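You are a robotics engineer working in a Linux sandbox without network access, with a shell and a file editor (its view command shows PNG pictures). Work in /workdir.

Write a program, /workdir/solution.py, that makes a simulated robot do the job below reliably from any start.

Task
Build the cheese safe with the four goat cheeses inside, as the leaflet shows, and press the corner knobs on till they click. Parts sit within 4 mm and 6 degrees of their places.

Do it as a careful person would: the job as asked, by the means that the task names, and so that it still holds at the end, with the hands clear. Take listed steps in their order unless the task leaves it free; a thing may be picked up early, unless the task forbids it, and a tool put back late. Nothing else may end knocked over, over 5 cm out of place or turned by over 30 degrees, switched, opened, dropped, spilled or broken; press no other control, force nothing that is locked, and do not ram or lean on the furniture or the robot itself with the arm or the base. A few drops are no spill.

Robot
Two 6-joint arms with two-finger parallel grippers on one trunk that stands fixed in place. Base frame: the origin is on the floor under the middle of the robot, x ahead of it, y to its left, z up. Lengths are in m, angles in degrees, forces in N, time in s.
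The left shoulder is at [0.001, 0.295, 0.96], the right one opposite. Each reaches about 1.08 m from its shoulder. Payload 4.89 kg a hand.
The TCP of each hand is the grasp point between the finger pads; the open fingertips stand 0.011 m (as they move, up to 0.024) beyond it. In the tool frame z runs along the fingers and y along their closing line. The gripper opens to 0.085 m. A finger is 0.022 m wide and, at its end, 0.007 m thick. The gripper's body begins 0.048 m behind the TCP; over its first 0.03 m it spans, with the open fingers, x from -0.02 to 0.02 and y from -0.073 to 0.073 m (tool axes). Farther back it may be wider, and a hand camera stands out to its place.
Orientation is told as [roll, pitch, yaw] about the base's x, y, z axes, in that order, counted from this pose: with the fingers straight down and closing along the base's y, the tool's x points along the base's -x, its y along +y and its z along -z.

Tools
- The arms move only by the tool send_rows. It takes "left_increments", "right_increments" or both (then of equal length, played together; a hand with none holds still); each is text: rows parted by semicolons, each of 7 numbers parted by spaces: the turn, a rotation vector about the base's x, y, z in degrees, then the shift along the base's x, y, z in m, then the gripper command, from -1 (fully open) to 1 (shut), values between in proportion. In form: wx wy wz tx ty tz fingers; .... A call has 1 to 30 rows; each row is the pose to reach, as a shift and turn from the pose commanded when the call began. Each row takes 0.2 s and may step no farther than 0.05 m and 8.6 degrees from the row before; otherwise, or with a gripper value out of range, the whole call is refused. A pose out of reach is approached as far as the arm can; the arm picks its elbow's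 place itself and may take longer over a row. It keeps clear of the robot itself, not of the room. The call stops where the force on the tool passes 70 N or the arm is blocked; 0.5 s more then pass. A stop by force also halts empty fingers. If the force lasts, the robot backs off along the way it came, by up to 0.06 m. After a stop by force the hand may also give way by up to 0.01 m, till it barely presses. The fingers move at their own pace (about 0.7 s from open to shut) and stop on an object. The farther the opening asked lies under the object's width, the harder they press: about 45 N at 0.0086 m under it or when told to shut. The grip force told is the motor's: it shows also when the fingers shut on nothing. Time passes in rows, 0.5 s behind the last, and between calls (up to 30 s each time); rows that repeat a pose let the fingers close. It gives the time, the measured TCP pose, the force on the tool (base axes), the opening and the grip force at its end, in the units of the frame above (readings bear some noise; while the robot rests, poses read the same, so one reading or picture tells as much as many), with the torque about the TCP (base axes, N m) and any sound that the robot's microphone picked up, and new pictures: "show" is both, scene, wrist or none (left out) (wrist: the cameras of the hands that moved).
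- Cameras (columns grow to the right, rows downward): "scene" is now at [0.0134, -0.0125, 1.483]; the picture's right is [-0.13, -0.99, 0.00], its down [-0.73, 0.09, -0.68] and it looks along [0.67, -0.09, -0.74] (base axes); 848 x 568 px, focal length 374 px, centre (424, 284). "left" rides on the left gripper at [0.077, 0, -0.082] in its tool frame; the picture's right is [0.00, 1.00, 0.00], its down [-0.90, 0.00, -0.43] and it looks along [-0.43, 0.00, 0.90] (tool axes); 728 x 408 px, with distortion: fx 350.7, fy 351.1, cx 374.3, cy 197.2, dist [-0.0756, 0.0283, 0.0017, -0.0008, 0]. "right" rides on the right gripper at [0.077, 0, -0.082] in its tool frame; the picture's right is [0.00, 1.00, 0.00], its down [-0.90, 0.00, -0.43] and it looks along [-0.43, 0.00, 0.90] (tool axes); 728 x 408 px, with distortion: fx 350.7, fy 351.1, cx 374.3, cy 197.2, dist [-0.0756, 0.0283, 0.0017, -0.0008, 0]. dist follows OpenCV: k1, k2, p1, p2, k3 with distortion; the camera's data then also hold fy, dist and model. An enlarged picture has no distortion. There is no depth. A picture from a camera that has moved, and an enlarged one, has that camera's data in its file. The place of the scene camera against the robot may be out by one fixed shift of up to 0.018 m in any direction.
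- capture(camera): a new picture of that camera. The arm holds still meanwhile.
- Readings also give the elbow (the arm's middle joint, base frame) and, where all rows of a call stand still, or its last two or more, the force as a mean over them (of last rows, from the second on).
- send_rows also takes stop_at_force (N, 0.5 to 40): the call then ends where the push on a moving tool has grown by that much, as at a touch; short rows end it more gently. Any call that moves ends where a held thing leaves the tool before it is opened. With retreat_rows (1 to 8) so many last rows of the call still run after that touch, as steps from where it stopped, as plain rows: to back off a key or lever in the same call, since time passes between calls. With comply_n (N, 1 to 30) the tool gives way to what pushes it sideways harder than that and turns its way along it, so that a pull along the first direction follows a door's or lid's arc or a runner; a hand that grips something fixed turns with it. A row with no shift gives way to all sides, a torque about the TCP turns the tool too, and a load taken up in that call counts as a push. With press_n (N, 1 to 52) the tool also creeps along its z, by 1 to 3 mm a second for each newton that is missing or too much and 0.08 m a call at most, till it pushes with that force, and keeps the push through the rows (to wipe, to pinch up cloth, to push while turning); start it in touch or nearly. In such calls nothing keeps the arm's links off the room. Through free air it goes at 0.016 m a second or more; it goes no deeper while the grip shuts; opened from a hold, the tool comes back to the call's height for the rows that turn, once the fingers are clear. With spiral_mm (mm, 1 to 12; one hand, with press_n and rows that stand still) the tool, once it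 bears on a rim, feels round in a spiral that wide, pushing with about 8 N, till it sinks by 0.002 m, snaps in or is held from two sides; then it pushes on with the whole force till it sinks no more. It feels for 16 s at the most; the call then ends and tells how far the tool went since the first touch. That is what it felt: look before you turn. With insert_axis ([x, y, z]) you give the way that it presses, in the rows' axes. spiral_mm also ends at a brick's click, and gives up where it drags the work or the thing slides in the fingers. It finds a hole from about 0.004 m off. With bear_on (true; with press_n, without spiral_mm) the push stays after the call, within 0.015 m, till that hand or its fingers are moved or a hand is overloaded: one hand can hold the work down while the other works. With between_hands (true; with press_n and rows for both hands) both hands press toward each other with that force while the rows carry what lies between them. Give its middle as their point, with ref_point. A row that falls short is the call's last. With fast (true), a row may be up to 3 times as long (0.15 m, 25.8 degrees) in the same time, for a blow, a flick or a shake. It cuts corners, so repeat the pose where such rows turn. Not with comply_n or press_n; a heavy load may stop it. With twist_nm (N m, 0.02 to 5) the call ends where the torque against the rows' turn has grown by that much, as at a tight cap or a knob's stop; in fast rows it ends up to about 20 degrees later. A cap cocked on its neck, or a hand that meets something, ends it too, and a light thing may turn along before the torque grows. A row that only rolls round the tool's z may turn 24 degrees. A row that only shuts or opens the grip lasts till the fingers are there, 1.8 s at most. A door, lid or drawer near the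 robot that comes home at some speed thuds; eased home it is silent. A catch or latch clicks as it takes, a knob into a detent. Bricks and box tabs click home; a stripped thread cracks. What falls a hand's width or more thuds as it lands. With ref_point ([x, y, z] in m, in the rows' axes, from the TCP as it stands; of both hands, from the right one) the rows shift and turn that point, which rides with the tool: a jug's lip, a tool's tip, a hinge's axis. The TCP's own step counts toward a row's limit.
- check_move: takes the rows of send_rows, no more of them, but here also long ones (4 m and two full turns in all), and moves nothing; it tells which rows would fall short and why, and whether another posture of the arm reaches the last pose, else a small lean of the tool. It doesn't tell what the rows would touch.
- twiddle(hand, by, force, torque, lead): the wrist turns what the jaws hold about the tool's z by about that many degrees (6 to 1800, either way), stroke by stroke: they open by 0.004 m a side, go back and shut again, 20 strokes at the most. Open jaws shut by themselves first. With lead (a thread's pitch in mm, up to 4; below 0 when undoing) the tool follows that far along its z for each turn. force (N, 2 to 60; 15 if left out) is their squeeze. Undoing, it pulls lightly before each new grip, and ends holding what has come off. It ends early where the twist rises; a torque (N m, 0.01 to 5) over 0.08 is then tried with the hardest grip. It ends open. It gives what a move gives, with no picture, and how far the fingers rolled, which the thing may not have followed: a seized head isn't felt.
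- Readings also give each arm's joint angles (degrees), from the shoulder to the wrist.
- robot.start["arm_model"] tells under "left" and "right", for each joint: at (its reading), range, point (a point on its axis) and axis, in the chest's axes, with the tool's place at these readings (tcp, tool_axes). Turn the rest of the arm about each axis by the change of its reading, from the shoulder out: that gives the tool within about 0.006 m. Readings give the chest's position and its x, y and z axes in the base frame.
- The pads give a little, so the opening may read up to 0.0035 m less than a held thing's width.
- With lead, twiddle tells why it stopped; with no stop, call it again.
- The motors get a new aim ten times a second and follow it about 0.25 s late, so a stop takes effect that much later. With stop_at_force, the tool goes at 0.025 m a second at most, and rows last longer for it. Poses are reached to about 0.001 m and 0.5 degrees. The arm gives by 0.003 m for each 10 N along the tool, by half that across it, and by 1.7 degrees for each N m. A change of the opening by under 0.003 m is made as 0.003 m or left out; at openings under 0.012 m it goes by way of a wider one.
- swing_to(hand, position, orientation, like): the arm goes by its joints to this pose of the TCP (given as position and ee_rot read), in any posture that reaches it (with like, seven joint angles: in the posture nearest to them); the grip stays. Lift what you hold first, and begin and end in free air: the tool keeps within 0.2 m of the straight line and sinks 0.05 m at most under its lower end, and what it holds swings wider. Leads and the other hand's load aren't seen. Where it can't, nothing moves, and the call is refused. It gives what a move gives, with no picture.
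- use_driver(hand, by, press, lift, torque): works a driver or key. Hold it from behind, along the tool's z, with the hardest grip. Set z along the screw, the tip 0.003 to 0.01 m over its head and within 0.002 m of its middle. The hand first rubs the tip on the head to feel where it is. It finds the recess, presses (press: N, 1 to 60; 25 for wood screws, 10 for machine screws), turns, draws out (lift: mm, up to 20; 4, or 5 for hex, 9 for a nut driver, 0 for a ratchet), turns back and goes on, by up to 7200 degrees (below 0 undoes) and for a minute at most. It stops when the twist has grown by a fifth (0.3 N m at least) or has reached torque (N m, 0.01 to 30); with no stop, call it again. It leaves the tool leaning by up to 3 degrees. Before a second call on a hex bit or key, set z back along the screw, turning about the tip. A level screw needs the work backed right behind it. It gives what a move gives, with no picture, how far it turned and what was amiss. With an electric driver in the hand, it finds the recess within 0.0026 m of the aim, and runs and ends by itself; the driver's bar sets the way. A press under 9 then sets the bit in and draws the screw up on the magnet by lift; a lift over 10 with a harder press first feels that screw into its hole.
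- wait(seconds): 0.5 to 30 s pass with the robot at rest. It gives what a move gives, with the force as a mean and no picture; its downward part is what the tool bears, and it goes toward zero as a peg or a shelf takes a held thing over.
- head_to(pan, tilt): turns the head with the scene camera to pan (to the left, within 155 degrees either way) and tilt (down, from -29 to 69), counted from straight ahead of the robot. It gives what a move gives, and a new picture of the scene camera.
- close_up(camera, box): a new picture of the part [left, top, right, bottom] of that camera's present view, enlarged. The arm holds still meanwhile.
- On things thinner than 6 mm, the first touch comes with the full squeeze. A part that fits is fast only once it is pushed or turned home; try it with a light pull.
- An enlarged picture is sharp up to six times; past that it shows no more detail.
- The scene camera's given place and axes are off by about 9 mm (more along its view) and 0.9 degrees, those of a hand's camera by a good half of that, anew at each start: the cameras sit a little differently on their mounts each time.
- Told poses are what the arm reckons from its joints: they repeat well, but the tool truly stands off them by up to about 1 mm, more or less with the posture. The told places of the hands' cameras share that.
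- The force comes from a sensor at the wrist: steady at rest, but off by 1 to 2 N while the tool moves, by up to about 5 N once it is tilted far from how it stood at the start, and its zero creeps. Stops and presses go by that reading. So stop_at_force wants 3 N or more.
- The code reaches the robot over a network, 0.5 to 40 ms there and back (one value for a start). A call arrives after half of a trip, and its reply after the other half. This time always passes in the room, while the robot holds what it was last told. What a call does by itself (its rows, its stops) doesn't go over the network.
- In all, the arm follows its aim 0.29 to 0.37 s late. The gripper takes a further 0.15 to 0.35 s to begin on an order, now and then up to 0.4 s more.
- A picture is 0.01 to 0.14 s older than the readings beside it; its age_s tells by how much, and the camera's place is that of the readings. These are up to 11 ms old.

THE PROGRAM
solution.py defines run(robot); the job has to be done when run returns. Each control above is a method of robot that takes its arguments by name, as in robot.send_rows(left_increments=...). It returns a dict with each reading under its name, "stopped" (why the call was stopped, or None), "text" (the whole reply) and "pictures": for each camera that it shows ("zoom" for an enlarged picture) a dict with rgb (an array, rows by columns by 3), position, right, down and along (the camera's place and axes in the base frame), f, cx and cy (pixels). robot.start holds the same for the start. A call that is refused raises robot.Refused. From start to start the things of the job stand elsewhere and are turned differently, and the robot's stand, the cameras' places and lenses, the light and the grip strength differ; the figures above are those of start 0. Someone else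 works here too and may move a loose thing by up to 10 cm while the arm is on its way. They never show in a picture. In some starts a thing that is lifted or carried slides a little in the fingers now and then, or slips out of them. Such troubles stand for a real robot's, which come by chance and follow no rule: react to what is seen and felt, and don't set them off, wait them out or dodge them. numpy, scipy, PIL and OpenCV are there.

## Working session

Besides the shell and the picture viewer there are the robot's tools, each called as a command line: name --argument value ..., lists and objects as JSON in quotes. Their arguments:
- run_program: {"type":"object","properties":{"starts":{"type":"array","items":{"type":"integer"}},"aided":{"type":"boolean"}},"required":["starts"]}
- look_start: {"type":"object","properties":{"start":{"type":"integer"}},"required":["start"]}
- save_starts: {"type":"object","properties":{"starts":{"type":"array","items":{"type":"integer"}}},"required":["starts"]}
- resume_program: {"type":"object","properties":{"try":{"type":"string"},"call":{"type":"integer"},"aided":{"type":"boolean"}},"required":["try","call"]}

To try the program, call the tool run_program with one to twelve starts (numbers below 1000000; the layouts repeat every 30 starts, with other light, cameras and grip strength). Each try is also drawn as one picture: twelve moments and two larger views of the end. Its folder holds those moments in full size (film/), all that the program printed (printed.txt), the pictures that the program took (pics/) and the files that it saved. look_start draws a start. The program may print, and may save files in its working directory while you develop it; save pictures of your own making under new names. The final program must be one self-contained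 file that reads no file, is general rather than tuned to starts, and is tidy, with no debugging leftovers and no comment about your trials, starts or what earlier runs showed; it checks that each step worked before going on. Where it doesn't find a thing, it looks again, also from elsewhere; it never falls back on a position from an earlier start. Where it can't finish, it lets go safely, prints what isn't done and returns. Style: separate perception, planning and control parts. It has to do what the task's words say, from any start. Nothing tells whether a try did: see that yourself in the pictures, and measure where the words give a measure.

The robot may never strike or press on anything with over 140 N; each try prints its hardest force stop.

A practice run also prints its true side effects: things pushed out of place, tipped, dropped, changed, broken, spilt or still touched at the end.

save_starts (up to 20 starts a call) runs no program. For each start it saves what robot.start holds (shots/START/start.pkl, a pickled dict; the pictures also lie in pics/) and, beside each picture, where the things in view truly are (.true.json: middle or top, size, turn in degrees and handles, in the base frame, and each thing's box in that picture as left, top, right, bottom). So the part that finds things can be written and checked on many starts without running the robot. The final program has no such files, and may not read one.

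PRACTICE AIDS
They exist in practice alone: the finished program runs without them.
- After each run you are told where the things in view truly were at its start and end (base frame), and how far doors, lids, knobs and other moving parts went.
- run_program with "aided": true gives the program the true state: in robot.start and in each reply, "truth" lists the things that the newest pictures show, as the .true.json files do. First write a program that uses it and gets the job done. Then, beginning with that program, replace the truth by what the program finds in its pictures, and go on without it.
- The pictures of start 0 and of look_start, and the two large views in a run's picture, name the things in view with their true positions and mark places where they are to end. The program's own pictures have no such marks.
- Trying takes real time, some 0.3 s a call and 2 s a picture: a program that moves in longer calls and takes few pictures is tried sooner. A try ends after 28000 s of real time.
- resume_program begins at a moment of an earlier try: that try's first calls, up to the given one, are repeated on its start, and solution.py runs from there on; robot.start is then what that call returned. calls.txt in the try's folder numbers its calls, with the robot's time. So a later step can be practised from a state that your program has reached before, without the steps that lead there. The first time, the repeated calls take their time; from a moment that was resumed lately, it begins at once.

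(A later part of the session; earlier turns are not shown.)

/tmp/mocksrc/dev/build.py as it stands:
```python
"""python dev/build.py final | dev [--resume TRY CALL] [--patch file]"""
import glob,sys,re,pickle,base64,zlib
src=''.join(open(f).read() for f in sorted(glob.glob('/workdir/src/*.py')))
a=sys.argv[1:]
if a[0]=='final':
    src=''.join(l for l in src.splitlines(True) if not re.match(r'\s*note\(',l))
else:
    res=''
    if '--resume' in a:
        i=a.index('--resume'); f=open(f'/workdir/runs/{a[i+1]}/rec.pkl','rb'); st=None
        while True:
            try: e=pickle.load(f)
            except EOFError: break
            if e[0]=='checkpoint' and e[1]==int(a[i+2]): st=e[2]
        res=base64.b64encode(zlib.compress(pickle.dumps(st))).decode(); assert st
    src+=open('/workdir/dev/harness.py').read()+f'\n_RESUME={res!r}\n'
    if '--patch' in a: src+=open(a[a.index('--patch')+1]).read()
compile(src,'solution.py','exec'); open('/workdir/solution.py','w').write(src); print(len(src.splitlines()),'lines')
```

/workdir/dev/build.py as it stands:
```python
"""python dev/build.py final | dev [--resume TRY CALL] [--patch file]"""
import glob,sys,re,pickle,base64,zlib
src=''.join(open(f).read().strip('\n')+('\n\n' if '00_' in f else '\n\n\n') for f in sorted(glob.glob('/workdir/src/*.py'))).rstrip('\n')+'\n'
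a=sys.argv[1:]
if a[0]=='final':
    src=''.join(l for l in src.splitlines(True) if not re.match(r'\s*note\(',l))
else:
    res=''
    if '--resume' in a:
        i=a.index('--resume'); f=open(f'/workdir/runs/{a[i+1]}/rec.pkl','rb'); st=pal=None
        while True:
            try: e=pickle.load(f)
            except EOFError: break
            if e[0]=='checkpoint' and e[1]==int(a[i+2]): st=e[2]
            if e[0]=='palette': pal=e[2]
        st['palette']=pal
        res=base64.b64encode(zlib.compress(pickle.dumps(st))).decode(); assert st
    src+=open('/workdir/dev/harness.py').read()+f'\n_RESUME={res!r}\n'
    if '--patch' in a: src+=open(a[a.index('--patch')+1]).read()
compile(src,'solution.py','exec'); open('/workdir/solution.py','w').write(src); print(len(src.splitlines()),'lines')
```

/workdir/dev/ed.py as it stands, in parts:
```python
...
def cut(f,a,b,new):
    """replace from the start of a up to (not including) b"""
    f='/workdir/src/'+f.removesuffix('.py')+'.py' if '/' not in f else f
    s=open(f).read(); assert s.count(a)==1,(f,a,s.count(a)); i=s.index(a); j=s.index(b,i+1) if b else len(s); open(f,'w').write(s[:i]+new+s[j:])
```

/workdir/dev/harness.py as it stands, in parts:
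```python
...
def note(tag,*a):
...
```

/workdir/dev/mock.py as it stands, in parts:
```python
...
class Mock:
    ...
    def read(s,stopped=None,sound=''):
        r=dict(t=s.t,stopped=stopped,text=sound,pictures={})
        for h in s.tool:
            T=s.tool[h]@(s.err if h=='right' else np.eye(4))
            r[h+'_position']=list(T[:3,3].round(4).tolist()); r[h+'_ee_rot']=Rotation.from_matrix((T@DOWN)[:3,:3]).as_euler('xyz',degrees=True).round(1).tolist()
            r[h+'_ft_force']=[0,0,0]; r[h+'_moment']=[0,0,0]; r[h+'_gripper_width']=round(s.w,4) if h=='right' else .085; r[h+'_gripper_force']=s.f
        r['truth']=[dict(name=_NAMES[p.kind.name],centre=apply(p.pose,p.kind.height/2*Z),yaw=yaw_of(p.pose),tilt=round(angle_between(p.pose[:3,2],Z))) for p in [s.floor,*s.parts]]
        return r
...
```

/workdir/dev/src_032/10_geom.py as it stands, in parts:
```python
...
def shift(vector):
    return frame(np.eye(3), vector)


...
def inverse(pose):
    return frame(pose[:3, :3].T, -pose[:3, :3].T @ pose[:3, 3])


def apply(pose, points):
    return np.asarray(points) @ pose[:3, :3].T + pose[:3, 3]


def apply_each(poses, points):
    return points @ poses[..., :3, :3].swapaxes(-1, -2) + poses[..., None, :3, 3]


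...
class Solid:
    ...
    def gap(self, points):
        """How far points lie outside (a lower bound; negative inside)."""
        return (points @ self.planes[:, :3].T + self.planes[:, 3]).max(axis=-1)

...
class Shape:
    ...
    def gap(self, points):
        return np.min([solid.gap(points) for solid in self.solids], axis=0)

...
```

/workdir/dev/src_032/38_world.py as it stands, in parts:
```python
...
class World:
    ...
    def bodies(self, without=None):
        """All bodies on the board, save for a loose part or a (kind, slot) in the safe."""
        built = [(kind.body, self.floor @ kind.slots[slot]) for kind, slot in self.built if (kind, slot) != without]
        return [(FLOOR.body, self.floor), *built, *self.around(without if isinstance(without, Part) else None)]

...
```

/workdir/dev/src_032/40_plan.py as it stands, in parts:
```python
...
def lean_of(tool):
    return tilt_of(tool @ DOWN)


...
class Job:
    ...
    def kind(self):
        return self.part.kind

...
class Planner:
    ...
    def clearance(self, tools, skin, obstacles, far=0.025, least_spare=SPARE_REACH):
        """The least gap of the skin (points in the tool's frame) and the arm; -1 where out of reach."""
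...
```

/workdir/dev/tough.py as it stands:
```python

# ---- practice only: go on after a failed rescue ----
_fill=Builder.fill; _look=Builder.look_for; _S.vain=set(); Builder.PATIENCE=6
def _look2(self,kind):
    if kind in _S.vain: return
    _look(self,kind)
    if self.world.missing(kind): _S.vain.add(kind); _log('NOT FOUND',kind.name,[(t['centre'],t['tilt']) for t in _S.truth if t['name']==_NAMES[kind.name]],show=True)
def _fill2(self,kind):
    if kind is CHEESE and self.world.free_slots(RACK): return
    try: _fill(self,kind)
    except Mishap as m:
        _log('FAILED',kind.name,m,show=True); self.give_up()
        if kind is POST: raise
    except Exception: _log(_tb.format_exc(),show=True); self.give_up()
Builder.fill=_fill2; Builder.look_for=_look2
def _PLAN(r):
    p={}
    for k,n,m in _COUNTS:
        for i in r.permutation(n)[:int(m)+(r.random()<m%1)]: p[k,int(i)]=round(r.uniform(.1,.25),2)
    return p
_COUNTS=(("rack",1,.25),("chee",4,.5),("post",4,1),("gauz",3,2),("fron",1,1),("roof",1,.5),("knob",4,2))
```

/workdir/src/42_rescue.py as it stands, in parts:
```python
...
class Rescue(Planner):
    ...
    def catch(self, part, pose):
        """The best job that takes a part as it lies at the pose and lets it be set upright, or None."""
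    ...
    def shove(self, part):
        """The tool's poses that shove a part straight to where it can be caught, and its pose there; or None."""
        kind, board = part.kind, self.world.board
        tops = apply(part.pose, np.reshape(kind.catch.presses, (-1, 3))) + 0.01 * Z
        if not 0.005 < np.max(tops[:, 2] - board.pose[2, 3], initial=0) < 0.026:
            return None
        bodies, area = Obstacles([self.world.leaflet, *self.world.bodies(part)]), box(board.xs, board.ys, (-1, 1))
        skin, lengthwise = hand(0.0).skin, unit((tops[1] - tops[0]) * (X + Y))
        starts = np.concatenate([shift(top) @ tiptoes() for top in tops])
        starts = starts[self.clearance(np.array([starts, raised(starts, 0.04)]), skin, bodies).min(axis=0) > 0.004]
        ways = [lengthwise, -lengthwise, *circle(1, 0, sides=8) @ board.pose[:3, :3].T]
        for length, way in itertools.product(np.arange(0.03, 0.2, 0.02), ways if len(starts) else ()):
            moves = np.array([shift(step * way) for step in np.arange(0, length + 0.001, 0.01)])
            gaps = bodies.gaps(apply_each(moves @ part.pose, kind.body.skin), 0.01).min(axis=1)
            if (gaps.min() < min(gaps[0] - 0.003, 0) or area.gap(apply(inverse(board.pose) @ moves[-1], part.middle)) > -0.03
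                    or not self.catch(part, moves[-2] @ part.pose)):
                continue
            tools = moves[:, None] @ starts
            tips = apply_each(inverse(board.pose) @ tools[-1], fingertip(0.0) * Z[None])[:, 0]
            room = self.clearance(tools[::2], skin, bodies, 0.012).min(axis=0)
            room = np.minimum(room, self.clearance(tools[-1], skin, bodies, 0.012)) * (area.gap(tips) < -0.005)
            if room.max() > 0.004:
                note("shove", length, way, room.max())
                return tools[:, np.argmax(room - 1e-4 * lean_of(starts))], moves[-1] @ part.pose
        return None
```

```bash
cd /workdir; export OMP_NUM_THREADS=1 OPENBLAS_NUM_THREADS=1; python - <<'E'
exec(open('/workdir/dev/ed.py').read())
cut('src/42_rescue.py','        for length, way in itertools.product(',None,'''        for length, way in itertools.product(np.arange(0.04, 0.21, 0.02), ways if len(starts) else ()):
            moves = np.array([shift(step * way) for step in np.arange(0, length + 0.001, 0.01)])
            gaps = bodies.gaps(apply_each(moves @ part.pose, kind.body.skin), 0.01).min(axis=1)
            insides = -area.gap(apply(inverse(board.pose) @ moves[-1], tops))
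            free = gaps.min() > min(gaps[0] - 0.003, 0) and insides.min() > 0
            if free and self.catch(part, moves[-3] @ part.pose):
                tools = moves[:, None] @ starts
                room = self.clearance(tools[::2], skin, bodies, 0.012).min(axis=0)
                if room.max() > 0.004:
                    note("shove", length, way, room.max())
                    return tools[:, np.argmax(room - 1e-4 * lean_of(starts))], moves[-1] @ part.pose
        return None
''')
E
python dev/shovetest.py; sed -n 130,140p runs/032_start405/calls.txt | cut -c1-120; grep -n "#13[4-7] " runs/032_start405/log.txt | cut -c1-100; sed -n '/^class _Recorder/,$p' dev/harness.py
```

```text
032_start405 0.112 -0.04 0 catch False shove (array([ 0.112, -0.08 ,  0.01 ]), 20, array([ 0.114, -0.009,  0.025])) 9.7
032_start405 0.112 -0.04 4 catch True shove (array([ 0.115, -0.08 ,  0.01 ]), 40, array([ 0.115, -0.07 ,  0.027])) 3.4
032_start405 0.113 -0.01 -3 catch False shove (array([0.115, 0.03 , 0.01 ]), 20, array([ 0.118, -0.02 ,  0.025])) 3.5
032_start405 0.112 0.02 0 catch False shove (array([0.112, 0.08 , 0.01 ]), 20, array([0.124, 0.067, 0.024])) 6.3
032_start406 0.111 0.083 0 catch False shove (array([ 0.111, -0.077,  0.01 ]), 20, array([0.11 , 0.05 , 0.024])) 11.9
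032_start406 0.111 0.083 4 catch False shove (array([0.115, 0.023, 0.01 ]), 40, array([0.118, 0.05 , 0.028])) 3.2
032_start406 0.112 0.053 -3 catch False shove (array([ 0.112, -0.067,  0.01 ]), 20, array([0.117, 0.02 , 0.024])) 8.3
032_start406 0.111 0.023 0 catch False shove (array([ 0.111, -0.077,  0.01 ]), 20, array([ 0.122, -0.022,  0.024])) 12.1
(0.431, 0.04) (array([ 0.389, -0.002,  0.   ]), 40) 0.2
(0.299, 0.139) (array([0.327, 0.111, 0.   ]), 40) 0.1
(0.417, 0.075) (array([0.36 , 0.018, 0.   ]), 40) 0.2
(0.357, 0.11) (array([0.297, 0.11 , 0.   ]), 40) 0.1
(0.388, 0.119) (array([ 0.388, -0.001,  0.   ]), 40) 0.4
130 259.3 s capture
131 264.8 s send_rows
132 264.8 s capture
133 268.2 s send_rows
134 268.2 s capture
135 272.3 s send_rows
136 272.3 s capture
137 274.9 s send_rows
138 274.9 s capture
139 276.6 s send_rows
140 276.6 s capture
368:   #134 capture
373:   #135 272.3 send_rows n7  [0.7777, -0.2717, 1.042] [0.2, -0.1, 14.8] F [-0.1, -0.2, -0.2] M [0
374:   #136 capture
380:   #137 274.9 send_rows n9  [0.8856, -0.4374, 1.0427] [-0.2, -9.9, 84.8] F [-0.1, 1.2, -0.2] M [
class _Recorder:
    def __init__(s,robot):
        s._r=robot; s.start=robot.start; s.Refused=robot.Refused; s._save('start',{},robot.start)
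    def _save(s,name,kw,r):
        if r.get('truth'): _S.truth=r['truth']
        _S.t=r.get('t',_S.t)
        if _S.rec:
            q=dict(r); q['pictures']={c:{**p,'rgb':cv2.imencode('.png',np.ascontiguousarray(p['rgb']),[cv2.IMWRITE_PNG_COMPRESSION,1])[1]} for c,p in (r.get('pictures') or {}).items()}
            _pk.dump((name,kw,q),_S.rec); _S.rec.flush()
        if 'right_position' in r and name!='start':
            ex=[l for l in r['text'].split('\n') if not l.startswith(('left_','right_','chest','head','t:','right joints','left joints','stopped'))]
            h='left' if 'left_increments' in kw else 'right'; rows=kw.get(h+'_increments','').split(';')
            _log('   #%d %.1f %s %s%d'%(_S.n,r['t'],name,'L' if h=='left' else 'n',len(rows)),{k:v for k,v in kw.items() if 'incr' not in k} or '',r[h+'_position'],r[h+'_ee_rot'],'F',r[h+'_ft_force'],'M',r[h+'_moment'],'w',r[h+'_gripper_width'],r[h+'_gripper_force'],(r['stopped'] or '')[:90],ex or '')
        elif name!='start': _log('   #%d %s'%(_S.n,name))
    def __getattr__(s,name):
        def call(**kw):
            _S.n+=1
            r=getattr(s._r,name)(**kw); s._save(name,kw,r); return r
        return call
_run=run
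def run(robot):
    _S.log=open('log.txt','w'); _S.rec=open('rec.pkl','wb')
    if _RESUME:
        state=_pk.loads(_zl.decompress(_b64.b64decode(_RESUME)))
        def survey(b):
            _restore(b,state)
            if 'palette' in state: _pk.dump(('palette',-1,state['palette']),_S.rec)
        Builder.survey=survey
    try: _run(_Recorder(robot))
    except Exception: _log(_tb.format_exc(),show=True)
    except BaseException as e: _log('practice stop',type(e).__name__,show=True)
    _log('end: calls',_S.n,'t',_S.t,'cpu %.0f'%_time.process_time(),show=True)
```

```bash
cd /workdir; cat dev/drops.py dev/tough.py > /tmp/patch.py; echo '_COUNTS=(); _UNTIL=9; _SEED=11' >> /tmp/patch.py; python dev/build.py dev --resume 032_start405 136 --patch /tmp/patch.py
```

```text
3070 lines
```

resume_program --try "032_start405" --call 135 --aided true

```text
start 405: the program ran to its end; ended at 389 s after 53 calls; force stops 0; side effects: none; picture: runs/033_start405/film.png
truly, at the start (base frame, m): cheese safe floor middle [0.816, -0.261, 0.757], turned -45.0 degrees; drying rack middle [0.68, 0.027, 0.776], turned -45.0 degrees; goat cheese middle [0.847, -0.441, 0.753], turned -45.0 degrees; goat cheese middle [0.903, -0.498, 0.753], turned -45.0 degrees; goat cheese middle [0.959, -0.555, 0.753], turned -45.0 degrees; goat cheese middle [1.016, -0.612, 0.753], turned -45.0 degrees; grooved post middle [0.893, -0.388, 0.82], turned -45.0 degrees; grooved post middle [0.932, -0.428, 0.82], turned -45.0 degrees; grooved post middle [0.936, -0.346, 0.82], turned -45.0 degrees; grooved post middle [0.975, -0.385, 0.82], turned -45.0 degrees; gauze panel middle [0.478, -0.007, 0.801], turned 45.0 degrees; gauze panel middle [0.518, -0.047, 0.801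], turned 45.0 degrees; gauze panel middle [0.557, -0.086, 0.801], turned 45.0 degrees; front panel middle [0.6, -0.13, 0.801], turned 45.0 degrees; safe roof middle [1.091, -0.467, 0.762], turned -45.0 degrees; corner knob middle [0.602, -0.198, 0.753], turned -45.0 degrees
truly, at the end (base frame, m): cheese safe floor middle [0.816, -0.261, 0.757], turned -45.0 degrees; drying rack middle [0.816, -0.26, 0.806], turned -45.0 degrees; goat cheese middle [0.816, -0.308, 0.794], turned -47.0 degrees; goat cheese middle [0.816, -0.215, 0.794], turned -45.0 degrees; goat cheese middle [0.863, -0.261, 0.794], turned -45.0 degrees; goat cheese middle [0.769, -0.261, 0.794], turned -43.0 degrees; grooved post middle [0.922, -0.261, 0.831], turned 135.0 degrees; grooved post middle [0.71, -0.26, 0.831], turned -45.0 degrees; grooved post middle [0.815, -0.367, 0.831], turned 44.0 degrees; grooved post middle [0.817, -0.155, 0.831], turned -135.0 degrees; gauze panel middle [0.478, -0.007, 0.801], turned 45.0 degrees; gauze panel middle [0.518, -0.047, 0.801], turned 45.0 degrees; gauze panel middle [0.557, -0.086, 0.801], turned 45.0 degrees; front panel middle [0.6, -0.13, 0.801], turned 45.0 degrees; safe roof middle [1.091, -0.467, 0.762], turned -45.0 degrees; corner knob middle [0.602, -0.198, 0.753], turned -45.0 degrees
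drop plan {}
practice stop _Done
end: calls 53 t 388.5 cpu 27
```

```bash
cd /workdir; grep -v -E "capture|placed|knock|  job|  option|facings|guesses" runs/033_start405/log.txt | cut -c1-250 | sed -n 12,70p; python dev/build.py dev --resume 032_start406 156 --patch /tmp/patch.py
```

```text
  catches post 0 10001.5943
  catches post 139 68.357
  meeting 21.3112 0.02 0.0 82.5645 [-0.     -0.0141  0.0362]
 catch post cost 68 lean 15 slant (0.0 0.0 0.0 mm; 0.0 0.0 0.0) grip [0.0206 0.     0.1325] tilt 75
  shove 0.04 [-0.7142 -0.6999 -0.    ] 0.0074
   #12 306.4 send_rows n30  [0.8991, -0.3579, 0.8862] [7.8, -16.3, -146.0] F [-0.6, -1.1, -0.6] M [0.15, -0.09, 0.0] w 0.0 33.0  
   #13 307.8 send_rows n4  [0.8941, -0.3414, 0.8319] [13.1, -15.3, -161.7] F [0.0, -0.5, 0.2] M [0.1, -0.02, 0.0] w 0.0 32.5  
   #14 308.6 send_rows n1  [0.8946, -0.3411, 0.8034] [13.1, -15.3, -161.7] F [-0.7, -0.2, -0.9] M [0.01, -0.09, 0.06] w 0.0 31.8  
   #15 310.3 send_rows n2 {'stop_at_force': 4} [0.895, -0.3416, 0.7878] [13.0, -15.3, -161.7] F [-0.2, -1.4, 0.0] M [0.19, 0.02, -0.02] w 0.0 33.1 stopped in row 2 (right hand): the force on the tool changed by as much as was asked; the  
   #16 311.7 send_rows n4 {'press_n': 8} [0.8658, -0.3691, 0.7871] [13.0, -15.2, -161.7] F [0.5, 0.4, 1.3] M [0.04, -0.01, -0.02] w 0.0 32.6  
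   #17 312.6 send_rows n1  [0.8658, -0.3699, 0.8252] [13.0, -15.3, -161.7] F [0.5, -1.1, -1.8] M [0.1, 0.08, -0.05] w 0.0 33.0  
   #18 317.2 send_rows n19  [0.8028, -0.3728, 0.9456] [0.2, -9.8, -35.4] F [0.4, 0.0, -1.0] M [0.0, 0.02, 0.02] w 0.0851 0.0  
   #20 320.5 send_rows n13  [0.8196, -0.4366, 0.9465] [0.2, -10.0, 64.8] F [0.3, 1.8, 0.3] M [-0.24, 0.06, -0.02] w 0.0851 0.1  
 fallen post rough 0.91 q 0.91 [669. 858.] moved (-1.3 -1.7 -7.1 mm; -1.2 0.2 0.5) uvh [ 0.1126 -0.0725  0.0096] tilt 90 yaw 5 err [-0.5 -0.2  0.2] true tilt 90
  catches post 283 37.6108
  meeting 27.3749 0.02 20.0 71.9422 [-0.     -0.0158  0.0322]
 catch post cost 38 lean 1 slant (0.0 0.0 0.0 mm; 0.0 0.0 0.0) grip [0.0163 0.     0.127 ] tilt 90
   #22 324.2 send_rows n3  [0.8088, -0.4262, 0.8512] [0.7, -0.1, 43.1] F [0.4, 0.5, -0.8] M [-0.08, 0.04, 0.0] w 0.032 0.1  
 fallen post rough 0.93 q 0.98 [924.] moved (0.6 -0.2 0.1 mm; -0.0 -0.3 0.3) uvh [ 0.1128 -0.0726  0.0098] tilt 90 yaw -42 err [-0.5 -0.4  0.4] true tilt 90
   #24 329.0 send_rows n3 {'stop_at_force': 4} [0.8081, -0.426, 0.7678] [0.4, -0.3, 43.1] F [0.0, 0.5, -0.4] M [-0.07, -0.02, -0.03] w 0.032 0.0  
   #25 330.2 send_rows n1  [0.8081, -0.426, 0.7678] [0.4, -0.3, 43.1] F [0.0, 0.2, 0.0] M [-0.05, -0.03, -0.04] w 0.0201 43.6  
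  meeting 27.3689 0.02 20.0 71.9361 [-0.     -0.0158  0.0322]
drop plan {}
   #26 338.7 send_rows n30  [0.6181, 0.0093, 1.0583] [-15.4, 12.7, -81.9] F [0.2, 0.4, -0.2] M [-0.03, 0.01, 0.0] w 0.0201 43.7  
   #27 339.5 send_rows n1  [0.6181, 0.009, 1.0577] [-15.4, 12.7, -81.8] F [-0.2, 0.5, -0.4] M [-0.02, -0.03, 0.01] w 0.0201 44.5  
   #29 close_up
 held post q 0.90/1380 [0.88 0.92] [657. 723.] vs grip (-0.5 0.1 0.0 mm; 0.1 0.4 0.1) err(0.4 0.1 -0.3; yaw -0.1 tilt 77)
   #30 343.5 send_rows L15  [0.5301, -0.0777, 1.052] [-71.4, -8.9, 83.5] F [-0.7, -1.3, 2.1] M [0.07, 0.28, 0.18] w 0.0551 0.2  
   #31 347.5 send_rows L2 {'stop_at_force': 4} [0.6114, -0.0833, 1.0263] [-71.5, -8.9, 83.5] F [-0.5, -1.2, 1.4] M [0.08, 0.16, 0.15] w 0.0551 0.1  
   #32 349.1 send_rows L1  [0.6112, -0.0834, 1.0261] [-71.7, -8.9, 83.4] F [-0.7, -1.3, 1.9] M [0.08, 0.1, 0.14] w 0.0201 43.9  
   #33 351.1 send_rows n5  [0.6427, -0.0055, 1.1368] [-15.5, 12.7, -81.8] F [0.3, 1.3, -0.2] M [-0.19, 0.05, 0.03] w 0.032 0.1  
   #34 353.6 send_rows n9  [0.7429, -0.2571, 1.0421] [-0.1, -9.7, -15.3] F [0.2, 0.4, -0.7] M [-0.06, 0.01, -0.02] w 0.0851 0.0  
   #36 356.8 send_rows L11  [0.6049, -0.035, 0.9861] [0.6, -75.0, -0.4] F [-0.3, -1.3, 1.7] M [0.06, 0.23, 0.16] w 0.0201 43.4  
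   #37 close_up
   #38 359.2 send_rows n8  [0.5852, -0.0094, 1.2267] [-0.1, -10.2, -35.1] F [0.1, -0.7, -0.4] M [0.09, 0.01, 0.03] w 0.0851 0.2  
   #40 362.6 send_rows n13  [0.6021, -0.0748, 1.2271] [0.1, -9.9, 64.9] F [0.3, 1.2, 0.7] M [-0.21, 0.05, -0.02] w 0.0851 0.1  
 fallen post rough 0.91 q 0.90 [363. 486.] moved (0.7 0.9 0.3 mm; 0.1 -0.3 -0.6) uvh [-0.2972  0.0205  0.2901] tilt 0 yaw -45 err [ 0.5 -0.4  0.7] true tilt 0
   #42 366.4 send_rows n4  [0.6211, -0.0426, 1.1707] [-0.2, -4.7, 89.7] F [0.0, 0.9, 0.6] M [-0.14, -0.02, -0.01] w 0.036 0.0  
 fallen post rough 0.88 q 0.96 [501.] moved (0.2 -0.0 1.0 mm; 0.1 -0.3 0.7) uvh [-0.2975  0.0207  0.2911] tilt 1 yaw -44 err [ 0.4 -0.1  1.7] true tilt 0
   #44 371.3 send_rows n3 {'stop_at_force': 4} [0.6213, -0.0357, 1.0886] [-0.1, -4.7, 90.1] F [-0.2, -0.4, -0.1] M [0.03, -0.04, -0.01] w 0.036 0.0  
   #45 372.5 send_rows n1  [0.6212, -0.0358, 1.0887] [-0.1, -4.6, 90.1] F [0.4, -0.2, 0.5] M [-0.12, 0.34, 0.07] w 0.0201 43.9  
   #46 374.5 send_rows L5  [0.5233, -0.0352, 1.0084] [0.3, -75.0, -0.2] F [0.0, -1.1, 1.6] M [0.04, 0.23, 0.14] w 0.0548 0.0  
   #47 378.3 send_rows L15  [0.35, 0.5497, 1.2001] [-0.5, 0.0, 0.2] F [-0.2, -0.3, -0.3] M [0.04, -0.04, 0.02] w 0.0548 0.1  
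   #48 383.8 send_rows n22  [0.9208, -0.261, 0.9179] [0.2, -5.1, -45.2] F [0.7, 1.0, -0.4] M [-0.15, 0.09, -0.02] w 0.0201 43.7  
   #50 close_up
 held post q 0.94/1416 [0.94 0.94] [870. 546.] vs grip (-0.5 0.3 -1.4 mm; 0.1 -0.3 0.1) err(-1.3 0.9 -0.5; yaw -0.1 tilt 0)
 safe q 0.91/2015 err(0.4 -0.3 0.9; yaw -0.3 tilt 0) part vs seat (0.1 0.1 29.1 mm; 0.0 -0.2 0.1)
   #51 386.5 send_rows n2 {'stop_at_force': 8} [0.921, -0.2612, 0.8877] [0.2, -5.1, -45.1] F [0.4, 0.2, 0.3] M [-0.06, -0.02, -0.01] w 0.0201 43.6 stopped in row 2 (right hand): the force on the tool changed by as much as was asked; the  
  gap post (0, 0) -0.0011
   #52 388.5 send_rows n5  [0.915, -0.2551, 0.9694] [0.2, -5.1, -45.1] F [0.4, 0.2, -1.4] M [-0.05, 0.01, 0.0] w 0.036 0.0  
== call 53 t 388 cpu 27 built 9
practice stop _Done
end: calls 53 t 388.5 cpu 27
3070 lines
```

resume_program --try "032_start406" --call 155 --aided true

```text
start 406: the program ran to its end; ended at 602 s after 134 calls; force stops 0; side effects: none; picture: runs/034_start406/film.png
truly, at the start (base frame, m): cheese safe floor middle [0.826, -0.294, 0.757], turned -45.0 degrees; drying rack middle [0.687, -0.008, 0.776], turned -45.0 degrees; goat cheese middle [0.859, -0.474, 0.753], turned -45.0 degrees; goat cheese middle [0.916, -0.53, 0.753], turned -45.0 degrees; goat cheese middle [0.972, -0.586, 0.753], turned -45.0 degrees; goat cheese middle [1.029, -0.643, 0.753], turned -45.0 degrees; grooved post middle [0.905, -0.421, 0.82], turned -45.0 degrees; grooved post middle [0.944, -0.459, 0.82], turned -45.0 degrees; grooved post middle [0.947, -0.378, 0.82], turned -45.0 degrees; grooved post middle [0.986, -0.417, 0.82], turned -45.0 degrees; gauze panel middle [0.486, -0.043, 0.801],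 turned 45.0 degrees; gauze panel middle [0.526, -0.083, 0.801], turned 45.0 degrees; gauze panel middle [0.565, -0.122, 0.801], turned 45.0 degrees; front panel middle [0.609, -0.165, 0.801], turned 45.0 degrees; safe roof middle [1.103, -0.498, 0.762], turned -45.0 degrees; corner knob middle [0.612, -0.233, 0.753], turned -45.0 degrees
truly, at the end (base frame, m): cheese safe floor middle [0.826, -0.293, 0.757], turned -45.0 degrees; drying rack middle [0.827, -0.293, 0.806], turned -45.0 degrees; goat cheese middle [0.826, -0.247, 0.794], turned -28.0 degrees; goat cheese middle [0.826, -0.34, 0.794], turned -29.0 degrees; goat cheese middle [0.872, -0.293, 0.794], turned -44.0 degrees; goat cheese middle [0.779, -0.294, 0.794], turned -43.0 degrees; grooved post middle [0.932, -0.293, 0.831], turned 135.0 degrees; grooved post middle [0.827, -0.399, 0.831], turned 45.0 degrees; grooved post middle [0.72, -0.293, 0.831], turned -45.0 degrees; grooved post middle [0.826, -0.187, 0.831], turned -134.0 degrees; gauze panel middle [0.486, -0.043, 0.801], turned 45.0 degrees; gauze panel middle [0.526, -0.083, 0.801], turned 45.0 degrees; gauze panel middle [0.565, -0.122, 0.801], turned 45.0 degrees; front panel middle [0.609, -0.165, 0.801], turned 45.0 degrees; safe roof middle [1.103, -0.498, 0.762], turned -45.0 degrees; corner knob middle [0.612, -0.233, 0.753], turned -45.0 degrees
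 MISSED post [ 0.9079 -0.3832  0.7807]
 MISSED post [ 0.9069 -0.383   0.7817]
 MISSED post [ 0.9065 -0.3817  0.7817]
 MISSED post [ 0.9068 -0.3824  0.782 ]
drop plan {}
Trying again: the post has slipped out of the fingers.
practice stop _Done
end: calls 134 t 601.5 cpu 71
```

```bash
cd /workdir; ls; ls runs | tail -20; wc -l src/*.py; grep -n "MISSED\|shove\|slip" runs/034_start406/log.txt | cut -c1-200 | head -40
```

```text
dev
pics
runs
shots
solution.py
src
start0
view
030_start415
030_start427
030_start429
031_start394
031_start395
031_start396
031_start397
031_start398
031_start399
031_start400
031_start401
032_start402
032_start403
032_start404
032_start405
032_start406
032_start407
033_start405
034_start406
mock3
    23 src/00_head.py
   235 src/10_geom.py
   251 src/20_kit.py
   361 src/30_view.py
   181 src/35_find.py
   152 src/36_stray.py
   304 src/38_world.py
   424 src/40_plan.py
   284 src/42_rescue.py
   126 src/50_arm.py
   573 src/60_build.py
  2914 total
30:  shove 0.06 [-0.6479 -0.7618 -0.    ] 0.01
51: MISSED post [ 0.9079 -0.3832  0.7807]
82: MISSED post [ 0.9069 -0.383   0.7817]
120: MISSED post [ 0.9065 -0.3817  0.7817]
158: MISSED post [ 0.9068 -0.3824  0.782 ]
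203: MISHAP the post has slipped out of the fingers
```

```bash
cd /workdir; sed -n 1,260p runs/034_start406/log.txt | cut -c1-170 | grep -v "^ *$" | head -150
```

```text
   #1 317.3 send_rows L1  [0.3501, 0.55, 1.2003] [0.0, 0.1, 0.0] F [0.2, -0.1, -0.4] M [0.03, 0.04, -0.01] w 0.0853 0.1  
== call 1 t 317 cpu 1 built 8
   #2 320.0 send_rows n9  [0.9017, -0.4701, 1.0419] [-0.2, -9.6, 85.4] F [-0.3, -0.6, 0.3] M [0.08, -0.02, -0.01] w 0.0853 0.1  
   #3 capture
   #4 321.8 send_rows n5  [0.8407, -0.443, 1.0414] [-0.1, -9.9, 45.2] F [-0.4, -0.9, 0.7] M [0.14, -0.03, 0.01] w 0.0853 0.2  
   #5 capture
   #6 324.4 send_rows n9  [0.8218, -0.3331, 1.0419] [0.2, -10.1, -24.7] F [-0.6, -0.6, 0.8] M [0.12, -0.06, 0.01] w 0.0853 0.0  
   #7 capture
  knock front panel 0.8286 1278.0 0.4558
  knock gauze panel 0.7034 354.0 0.3034
  knock gauze panel 0.7681 207.0 0.2184
  knock gauze panel 1.0 177.0 0.1661
  guesses post [0.6713 0.6173]
  post facings [605, 564, 368, 445] [176, 179, 177, 175]
  post facings [133, 21, 77, 171] [9, 86, 176, 95]
 suspect post q 0.92/1638 uvh [0.1119 0.0833 0.0103] tilt 90 yaw -176 err [0.1 1.9 0. ] true tilt 90
 suspect post q 0.64/1866 uvh [0.1108 0.082  0.0166] tilt 93 yaw -180 err [-1.6  1.7  6.3] true tilt 90
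   #8 329.0 send_rows n4  [0.9279, -0.2866, 0.9474] [0.1, -9.9, -34.7] F [-0.7, -0.1, 0.8] M [0.07, -0.09, 0.0] w 0.0853 0.2  
   #9 capture
   #10 332.3 send_rows n13  [0.9461, -0.3506, 0.9465] [-0.1, -10.1, 65.4] F [-0.1, -0.1, 0.4] M [0.01, 0.01, 0.0] w 0.0853 0.1  
   #11 capture
  post facings [640, 424, 380, 551] [95, 175, 86, 4]
 fallen post rough 0.91 q 0.91 [ 624. 1131.] moved (0.6 0.1 -0.1 mm; -0.1 0.2 94.7) uvh [0.1112 0.0831 0.0106] tilt 90 yaw -1 err [-0.6  2.2  0.4] true tilt 90
  catches post 0 10003.2265
  catches post 0 10003.2265
  catches post 0 10003.2265
  catches post 6 142.8648
  meeting 40.1791 0.0141 40.0 66.5284 [-0.     -0.0158  0.0682]
 catch post cost 143 lean 25 slant (0.0 -6.3 0.8 mm; -15.0 0.0 0.0) grip [ 0.0288 -0.      0.0203] tilt 105
  shove 0.06 [-0.6479 -0.7618 -0.    ] 0.01
   #12 343.1 send_rows n12  [0.9374, -0.3525, 0.8288] [35.9, -18.5, -5.9] F [-1.6, -0.9, 2.2] M [-0.04, -0.05, -0.11] w 0.0 35.2  
   #13 343.9 send_rows n1  [0.9373, -0.3525, 0.8] [36.0, -18.4, -5.9] F [-1.4, -0.3, 2.1] M [-0.12, -0.02, -0.11] w 0.0 35.8  
   #14 345.7 send_rows n2 {'stop_at_force': 4} [0.9373, -0.3526, 0.785] [35.9, -19.0, -6.4] F [-1.6, -0.4, 2.5] M [-0.14, -0.03, -0.12] w 0.0 35.4 stopped in row 2 (right
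   #15 347.6 send_rows n6 {'press_n': 8} [0.9085, -0.3849, 0.7841] [37.2, -20.0, -6.3] F [5.1, 7.1, 28.9] M [0.34, -0.27, -0.2] w 0.0 34.9  
   #16 348.7 send_rows n1  [0.9045, -0.3866, 0.8098] [36.1, -18.7, -6.0] F [-1.4, -0.3, 2.1] M [-0.12, -0.01, -0.12] w 0.0 35.6  
   #17 349.6 send_rows n1  [0.9088, -0.3856, 0.8234] [37.1, -19.8, -6.3] F [-1.8, -0.2, 1.9] M [-0.1, -0.07, -0.18] w 0.0 36.0  
   #18 352.5 send_rows n11  [0.889, -0.3322, 0.9468] [-0.1, -10.2, -34.6] F [-0.3, -0.4, 0.7] M [0.08, -0.03, 0.0] w 0.0853 0.0  
   #19 capture
   #20 355.9 send_rows n13  [0.9065, -0.3964, 0.9469] [0.0, -9.9, 65.0] F [-0.6, -0.2, 0.6] M [0.02, -0.06, -0.03] w 0.0853 0.1  
   #21 capture
  post facings [635, 417, 320, 524] [0, 90, 180, 90]
 fallen post rough 0.94 q 0.94 [ 558. 1059.] moved (-0.8 -2.1 19.5 mm; 0.0 -0.2 0.3) uvh [0.112  0.0426 0.01  ] tilt 90 yaw 1 err [-0.5  1.9 -0.3] true tilt 90
  catches post 4 151.9191
  meeting 67.1162 0.006 20.0 72.7706 [-0.     -0.0141  0.0632]
 catch post cost 152 lean 5 slant (0.0 4.0 0.0 mm; 0.0 0.0 0.0) grip [0.0298 0.     0.028 ] tilt 90
   #22 362.7 send_rows n24  [0.913, -0.3878, 0.8636] [-4.8, 0.0, -130.4] F [-0.1, -0.6, 0.3] M [0.08, -0.01, 0.0] w 0.0324 0.1  
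   #23 capture
  post facings [1003, 597, 504, 883] [1, 91, 180, 90]
 fallen post rough 0.96 q 0.98 [855.] moved (-0.1 0.1 -0.1 mm; -0.0 -0.0 0.5) uvh [0.1122 0.0425 0.0098] tilt 90 yaw 2 err [-0.4  1.7 -0.5] true tilt 90
   #24 367.4 send_rows n3 {'stop_at_force': 4} [0.9082, -0.384, 0.7871] [-5.2, 0.4, -130.3] F [-0.1, -0.3, 1.4] M [0.12, 0.02, 0.0] w 0.0324 0.9 stopped in row 3 (right h
 MISSED post [ 0.9079 -0.3832  0.7807]
   #25 368.9 send_rows n4  [0.9131, -0.3886, 0.863] [-5.1, 0.4, -130.3] F [-0.3, -0.3, -0.3] M [0.04, -0.05, -0.01] w 0.0324 0.1  
   #26 375.0 send_rows n27  [0.9024, -0.4709, 1.0415] [-0.1, -10.1, 85.3] F [-0.3, -0.7, 0.0] M [0.1, -0.03, -0.04] w 0.0853 0.0  
   #27 capture
   #28 376.7 send_rows n5  [0.8421, -0.4431, 1.0416] [0.1, -10.1, 45.2] F [0.2, -0.6, 0.8] M [0.08, 0.03, 0.01] w 0.0853 0.0  
   #29 capture
   #30 379.3 send_rows n9  [0.822, -0.3341, 1.0417] [0.0, -10.0, -24.6] F [-0.6, -0.4, 0.7] M [0.11, -0.07, 0.0] w 0.0853 0.1  
   #31 capture
  knock front panel 0.8311 1314.0 0.3745
  knock gauze panel 0.7083 360.0 0.1887
  knock gauze panel 0.8077 234.0 0.0165
  knock gauze panel 1.0 189.0 0.2191
  guesses post [0.6895 0.6362]
  post facings [702, 613, 387, 493] [99, 171, 81, 9]
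  post facings [34, -94, -106, 60] [179, 179, 177, 177]
 suspect post q 0.94/1794 uvh [0.1126 0.0427 0.0102] tilt 90 yaw -176 err [ 0.1  1.6 -0. ] true tilt 90
 suspect post q 0.59/1581 uvh [0.1122 0.0428 0.018 ] tilt 84 yaw 4 err [-0.2  1.9  7.7] true tilt 90
   #32 385.1 send_rows n3  [0.9004, -0.3156, 0.9466] [0.0, -10.0, -34.7] F [-0.7, -0.1, 0.4] M [0.04, -0.11, 0.0] w 0.0853 0.0  
   #33 capture
   #34 388.5 send_rows n13  [0.918, -0.3791, 0.9469] [0.0, -10.0, 65.3] F [-0.5, -0.7, 0.5] M [0.1, -0.05, -0.01] w 0.0853 0.0  
   #35 capture
  post facings [653, 433, 325, 554] [95, 175, 85, 5]
 fallen post rough 0.94 q 0.93 [ 561. 1131.] moved (0.5 -0.1 -0.1 mm; -0.1 0.2 94.7) uvh [0.1121 0.0426 0.0105] tilt 90 yaw 2 err [-0.4  1.8  0.2] true tilt 90
  catches post 4 150.8272
  meeting 61.7105 0.006 20.0 70.0 [-0.     -0.0141  0.0632]
 catch post cost 151 lean 4 slant (0.0 -4.0 0.0 mm; 0.0 0.0 0.0) grip [ 0.0298 -0.      0.028 ] tilt 90
   #36 391.6 send_rows n3  [0.9125, -0.3869, 0.8644] [4.4, -0.5, 49.7] F [0.2, -0.8, 0.4] M [0.11, 0.03, -0.01] w 0.0324 0.1  
   #37 capture
  post facings [918, 1007, 616, 527] [91, 1, 89, 179]
 fallen post rough 0.94 q 0.96 [882.] moved (0.0 0.1 -0.5 mm; -0.0 0.2 -1.0) uvh [0.1123 0.0421 0.0108] tilt 90 yaw -2 err [-0.7  1.4  0.5] true tilt 90
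   #38 397.0 send_rows n3 {'stop_at_force': 4} [0.9075, -0.3838, 0.7879] [3.5, -0.6, 49.7] F [-0.2, -0.2, 1.1] M [0.04, -0.02, 0.01] w 0.0324 0.1 stopped in row 3 (right 
 MISSED post [ 0.9069 -0.383   0.7817]
   #39 398.5 send_rows n4  [0.91, -0.3869, 0.8648] [3.4, -0.6, 49.7] F [0.1, -0.6, -0.3] M [0.08, 0.02, 0.0] w 0.0324 0.0  
   #40 400.2 send_rows n5  [0.9027, -0.4709, 1.0415] [0.0, -10.0, 85.3] F [-0.5, -0.3, 0.0] M [0.03, -0.04, -0.03] w 0.0853 0.0  
   #41 capture
   #42 402.0 send_rows n5  [0.8422, -0.4432, 1.0414] [0.2, -10.1, 45.1] F [-0.2, -0.5, 0.4] M [0.09, -0.02, -0.02] w 0.0853 0.0  
   #43 capture
   #44 404.6 send_rows n9  [0.8224, -0.334, 1.0419] [0.0, -9.8, -24.7] F [-0.7, -0.6, 0.7] M [0.12, -0.09, 0.02] w 0.0853 0.0  
   #45 capture
  knock front panel 0.8261 1311.0 0.3268
  knock gauze panel 0.7432 222.0 0.2074
  knock gauze panel 0.8101 237.0 0.0443
  knock gauze panel 1.0 189.0 0.2369
  guesses post [0.6895 0.6284]
  post facings [701, 594, 375, 490] [97, 173, 83, 7]
  post facings [689, 549, 333, 470] [178, 175, 176, 178]
 suspect post q 0.94/1791 uvh [0.1127 0.0428 0.0101] tilt 90 yaw -176 err [ 0.1  1.6 -0.2] true tilt 90
 suspect post q 0.93/1797 uvh [0.1123 0.0427 0.01  ] tilt 90 yaw -176 err [-0.2  1.8 -0.3] true tilt 90
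   #46 410.3 send_rows n3  [0.9006, -0.3154, 0.9467] [0.0, -9.9, -34.6] F [-0.3, -0.2, 0.7] M [0.05, -0.05, 0.02] w 0.0853 0.0  
   #47 capture
   #48 413.7 send_rows n13  [0.9177, -0.3802, 0.9466] [0.2, -10.1, 65.3] F [-0.6, -0.1, 0.8] M [0.02, -0.07, -0.04] w 0.0853 0.2  
   #49 capture
  post facings [642, 426, 312, 540] [95, 175, 85, 4]
 fallen post rough 0.93 q 0.93 [ 561. 1125.] moved (0.6 -0.2 -0.2 mm; -0.2 0.2 94.6) uvh [0.112  0.0425 0.0103] tilt 90 yaw 2 err [-0.5  1.8  0. ] true tilt 90
  catches post 4 178.2197
  meeting 48.6409 0.0141 40.0 71.8174 [-0.     -0.0158  0.0682]
 catch post cost 178 lean 25 slant (0.0 10.2 1.9 mm; 15.0 0.0 0.0) grip [0.0288 0.     0.0203] tilt 105
   #50 421.0 send_rows n24  [0.9119, -0.4232, 0.8544] [-20.0, 15.2, -131.5] F [-0.1, -0.6, 0.6] M [0.03, -0.01, -0.03] w 0.032 0.0  
   #51 capture
  post facings [922, 714, 329, 536] [94, 3, 87, 176]
 fallen post rough 0.91 q 1.00 [1098.] moved (0.0 0.9 -0.8 mm; 0.3 -0.2 -93.6) uvh [0.113  0.0417 0.0098] tilt 90 yaw -176 err [-0.4  0.6 -0.5] true tilt 90
  catches post 2 302.8974
  meeting 61.7105 0.006 20.0 70.0 [ 0.0141 -0.      0.0632]
 catch post cost 303 lean 1 slant (0.0 -4.0 0.0 mm; 0.0 0.0 0.0) grip [0.     0.0298 0.028 ] tilt 90
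   #52 428.5 send_rows n22  [0.9078, -0.3831, 0.8646] [0.8, 0.1, 49.7] F [-0.3, -0.3, 0.0] M [0.06, -0.06, -0.02] w 0.032 0.1  
   #53 capture
  post facings [1234, 1035, 501, 733] [0, 90, 180, 90]
 fallen post rough 0.91 q 0.98 [891.] moved (0.5 0.1 1.1 mm; -0.4 -0.0 -0.3) uvh [0.1124 0.0428 0.0104] tilt 90 yaw -176 err [-0.   1.7  0.1] true tilt 90
   #54 433.6 send_rows n3 {'stop_at_force': 4} [0.9066, -0.3819, 0.7891] [0.9, 0.1, 49.7] F [0.0, -0.4, 1.5] M [0.09, 0.0, 0.02] w 0.032 0.4 stopped in row 3 (right hand)
 MISSED post [ 0.9065 -0.3817  0.7817]
   #55 435.1 send_rows n4  [0.9073, -0.3828, 0.8644] [0.7, -0.4, 49.7] F [-0.6, -0.6, -0.2] M [0.1, -0.08, -0.01] w 0.032 0.0  
   #56 436.9 send_rows n5  [0.9021, -0.4711, 1.0415] [0.0, -10.0, 85.2] F [-0.4, -0.4, 0.0] M [0.06, -0.04, -0.02] w 0.0853 0.0  
   #57 capture
   #58 438.7 send_rows n5  [0.8424, -0.4439, 1.0419] [0.2, -10.1, 45.2] F [-0.4, -0.6, 0.5] M [0.09, -0.04, -0.01] w 0.0853 0.0  
   #59 capture
   #60 441.2 send_rows n9  [0.8227, -0.3341, 1.042] [0.0, -10.1, -24.7] F [-0.9, 0.1, 0.5] M [0.02, -0.12, 0.01] w 0.0853 0.0  
   #61 capture
  knock front panel 0.8254 1323.0 0.3737
  knock gauze panel 0.7391 207.0 3.173
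  knock gauze panel 0.8101 237.0 0.1259
  knock gauze panel 1.0 189.0 0.2299
  guesses post [0.6912 0.6431]
  post facings [713, 621, 401, 485] [98, 172, 82, 9]
  post facings [716, 621, 401, 485] [175, 174, 176, 180]
 suspect post q 0.95/1797 uvh [0.1126 0.0428 0.0102] tilt 90 yaw -176 err [ 0.1  1.6 -0.1] true tilt 90
 suspect post q 0.95/1797 uvh [0.1126 0.0428 0.0102] tilt 90 yaw -176 err [ 0.1  1.6 -0.1] true tilt 90
   #62 447.3 send_rows n3  [0.9009, -0.3155, 0.9462] [-0.2, -9.7, -34.6] F [-0.7, -0.4, 0.6] M [0.08, -0.1, 0.0] w 0.0853 0.1  
   #63 capture
   #64 451.1 send_rows n15  [0.918, -0.3798, 0.9469] [0.1, -10.1, 65.4] F [-0.5, -0.5, 0.2] M [0.05, -0.05, -0.02] w 0.0853 0.1  
   #65 capture
  post facings [640, 426, 331, 548] [95, 175, 85, 5]
 fallen post rough 0.93 q 0.93 [ 564. 1125.] moved (0.5 0.1 -0.0 mm; -0.2 0.2 94.7) uvh [0.1121 0.0427 0.0106] tilt 90 yaw 2 err [-0.3  1.9  0.3] true tilt 90
  catches post 6 177.0821
  meeting 48.6409 0.0141 40.0 71.8174 [-0.     -0.0158  0.0682]
 catch post cost 177 lean 25 slant (0.0 10.2 1.9 mm; 15.0 0.0 0.0) grip [0.0288 0.     0.0203] tilt 105
   #66 458.4 send_rows n24  [0.9118, -0.4237, 0.8549] [-19.8, 15.1, -131.5] F [-0.6, -0.1, 0.6] M [-0.04, -0.04, -0.05] w 0.0317 0.0  
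   #67 capture
  post facings [910, 698, 334, 525] [94, 3, 87, 176]
 fallen post rough 0.91 q 1.00 [1088.] moved (-0.0 1.0 -0.9 mm; 0.3 -0.3 -93.6) uvh [0.1131 0.0418 0.01  ] tilt 90 yaw -176 err [-0.2  0.6 -0.3] true tilt 90
  catches post 2 302.2876
```

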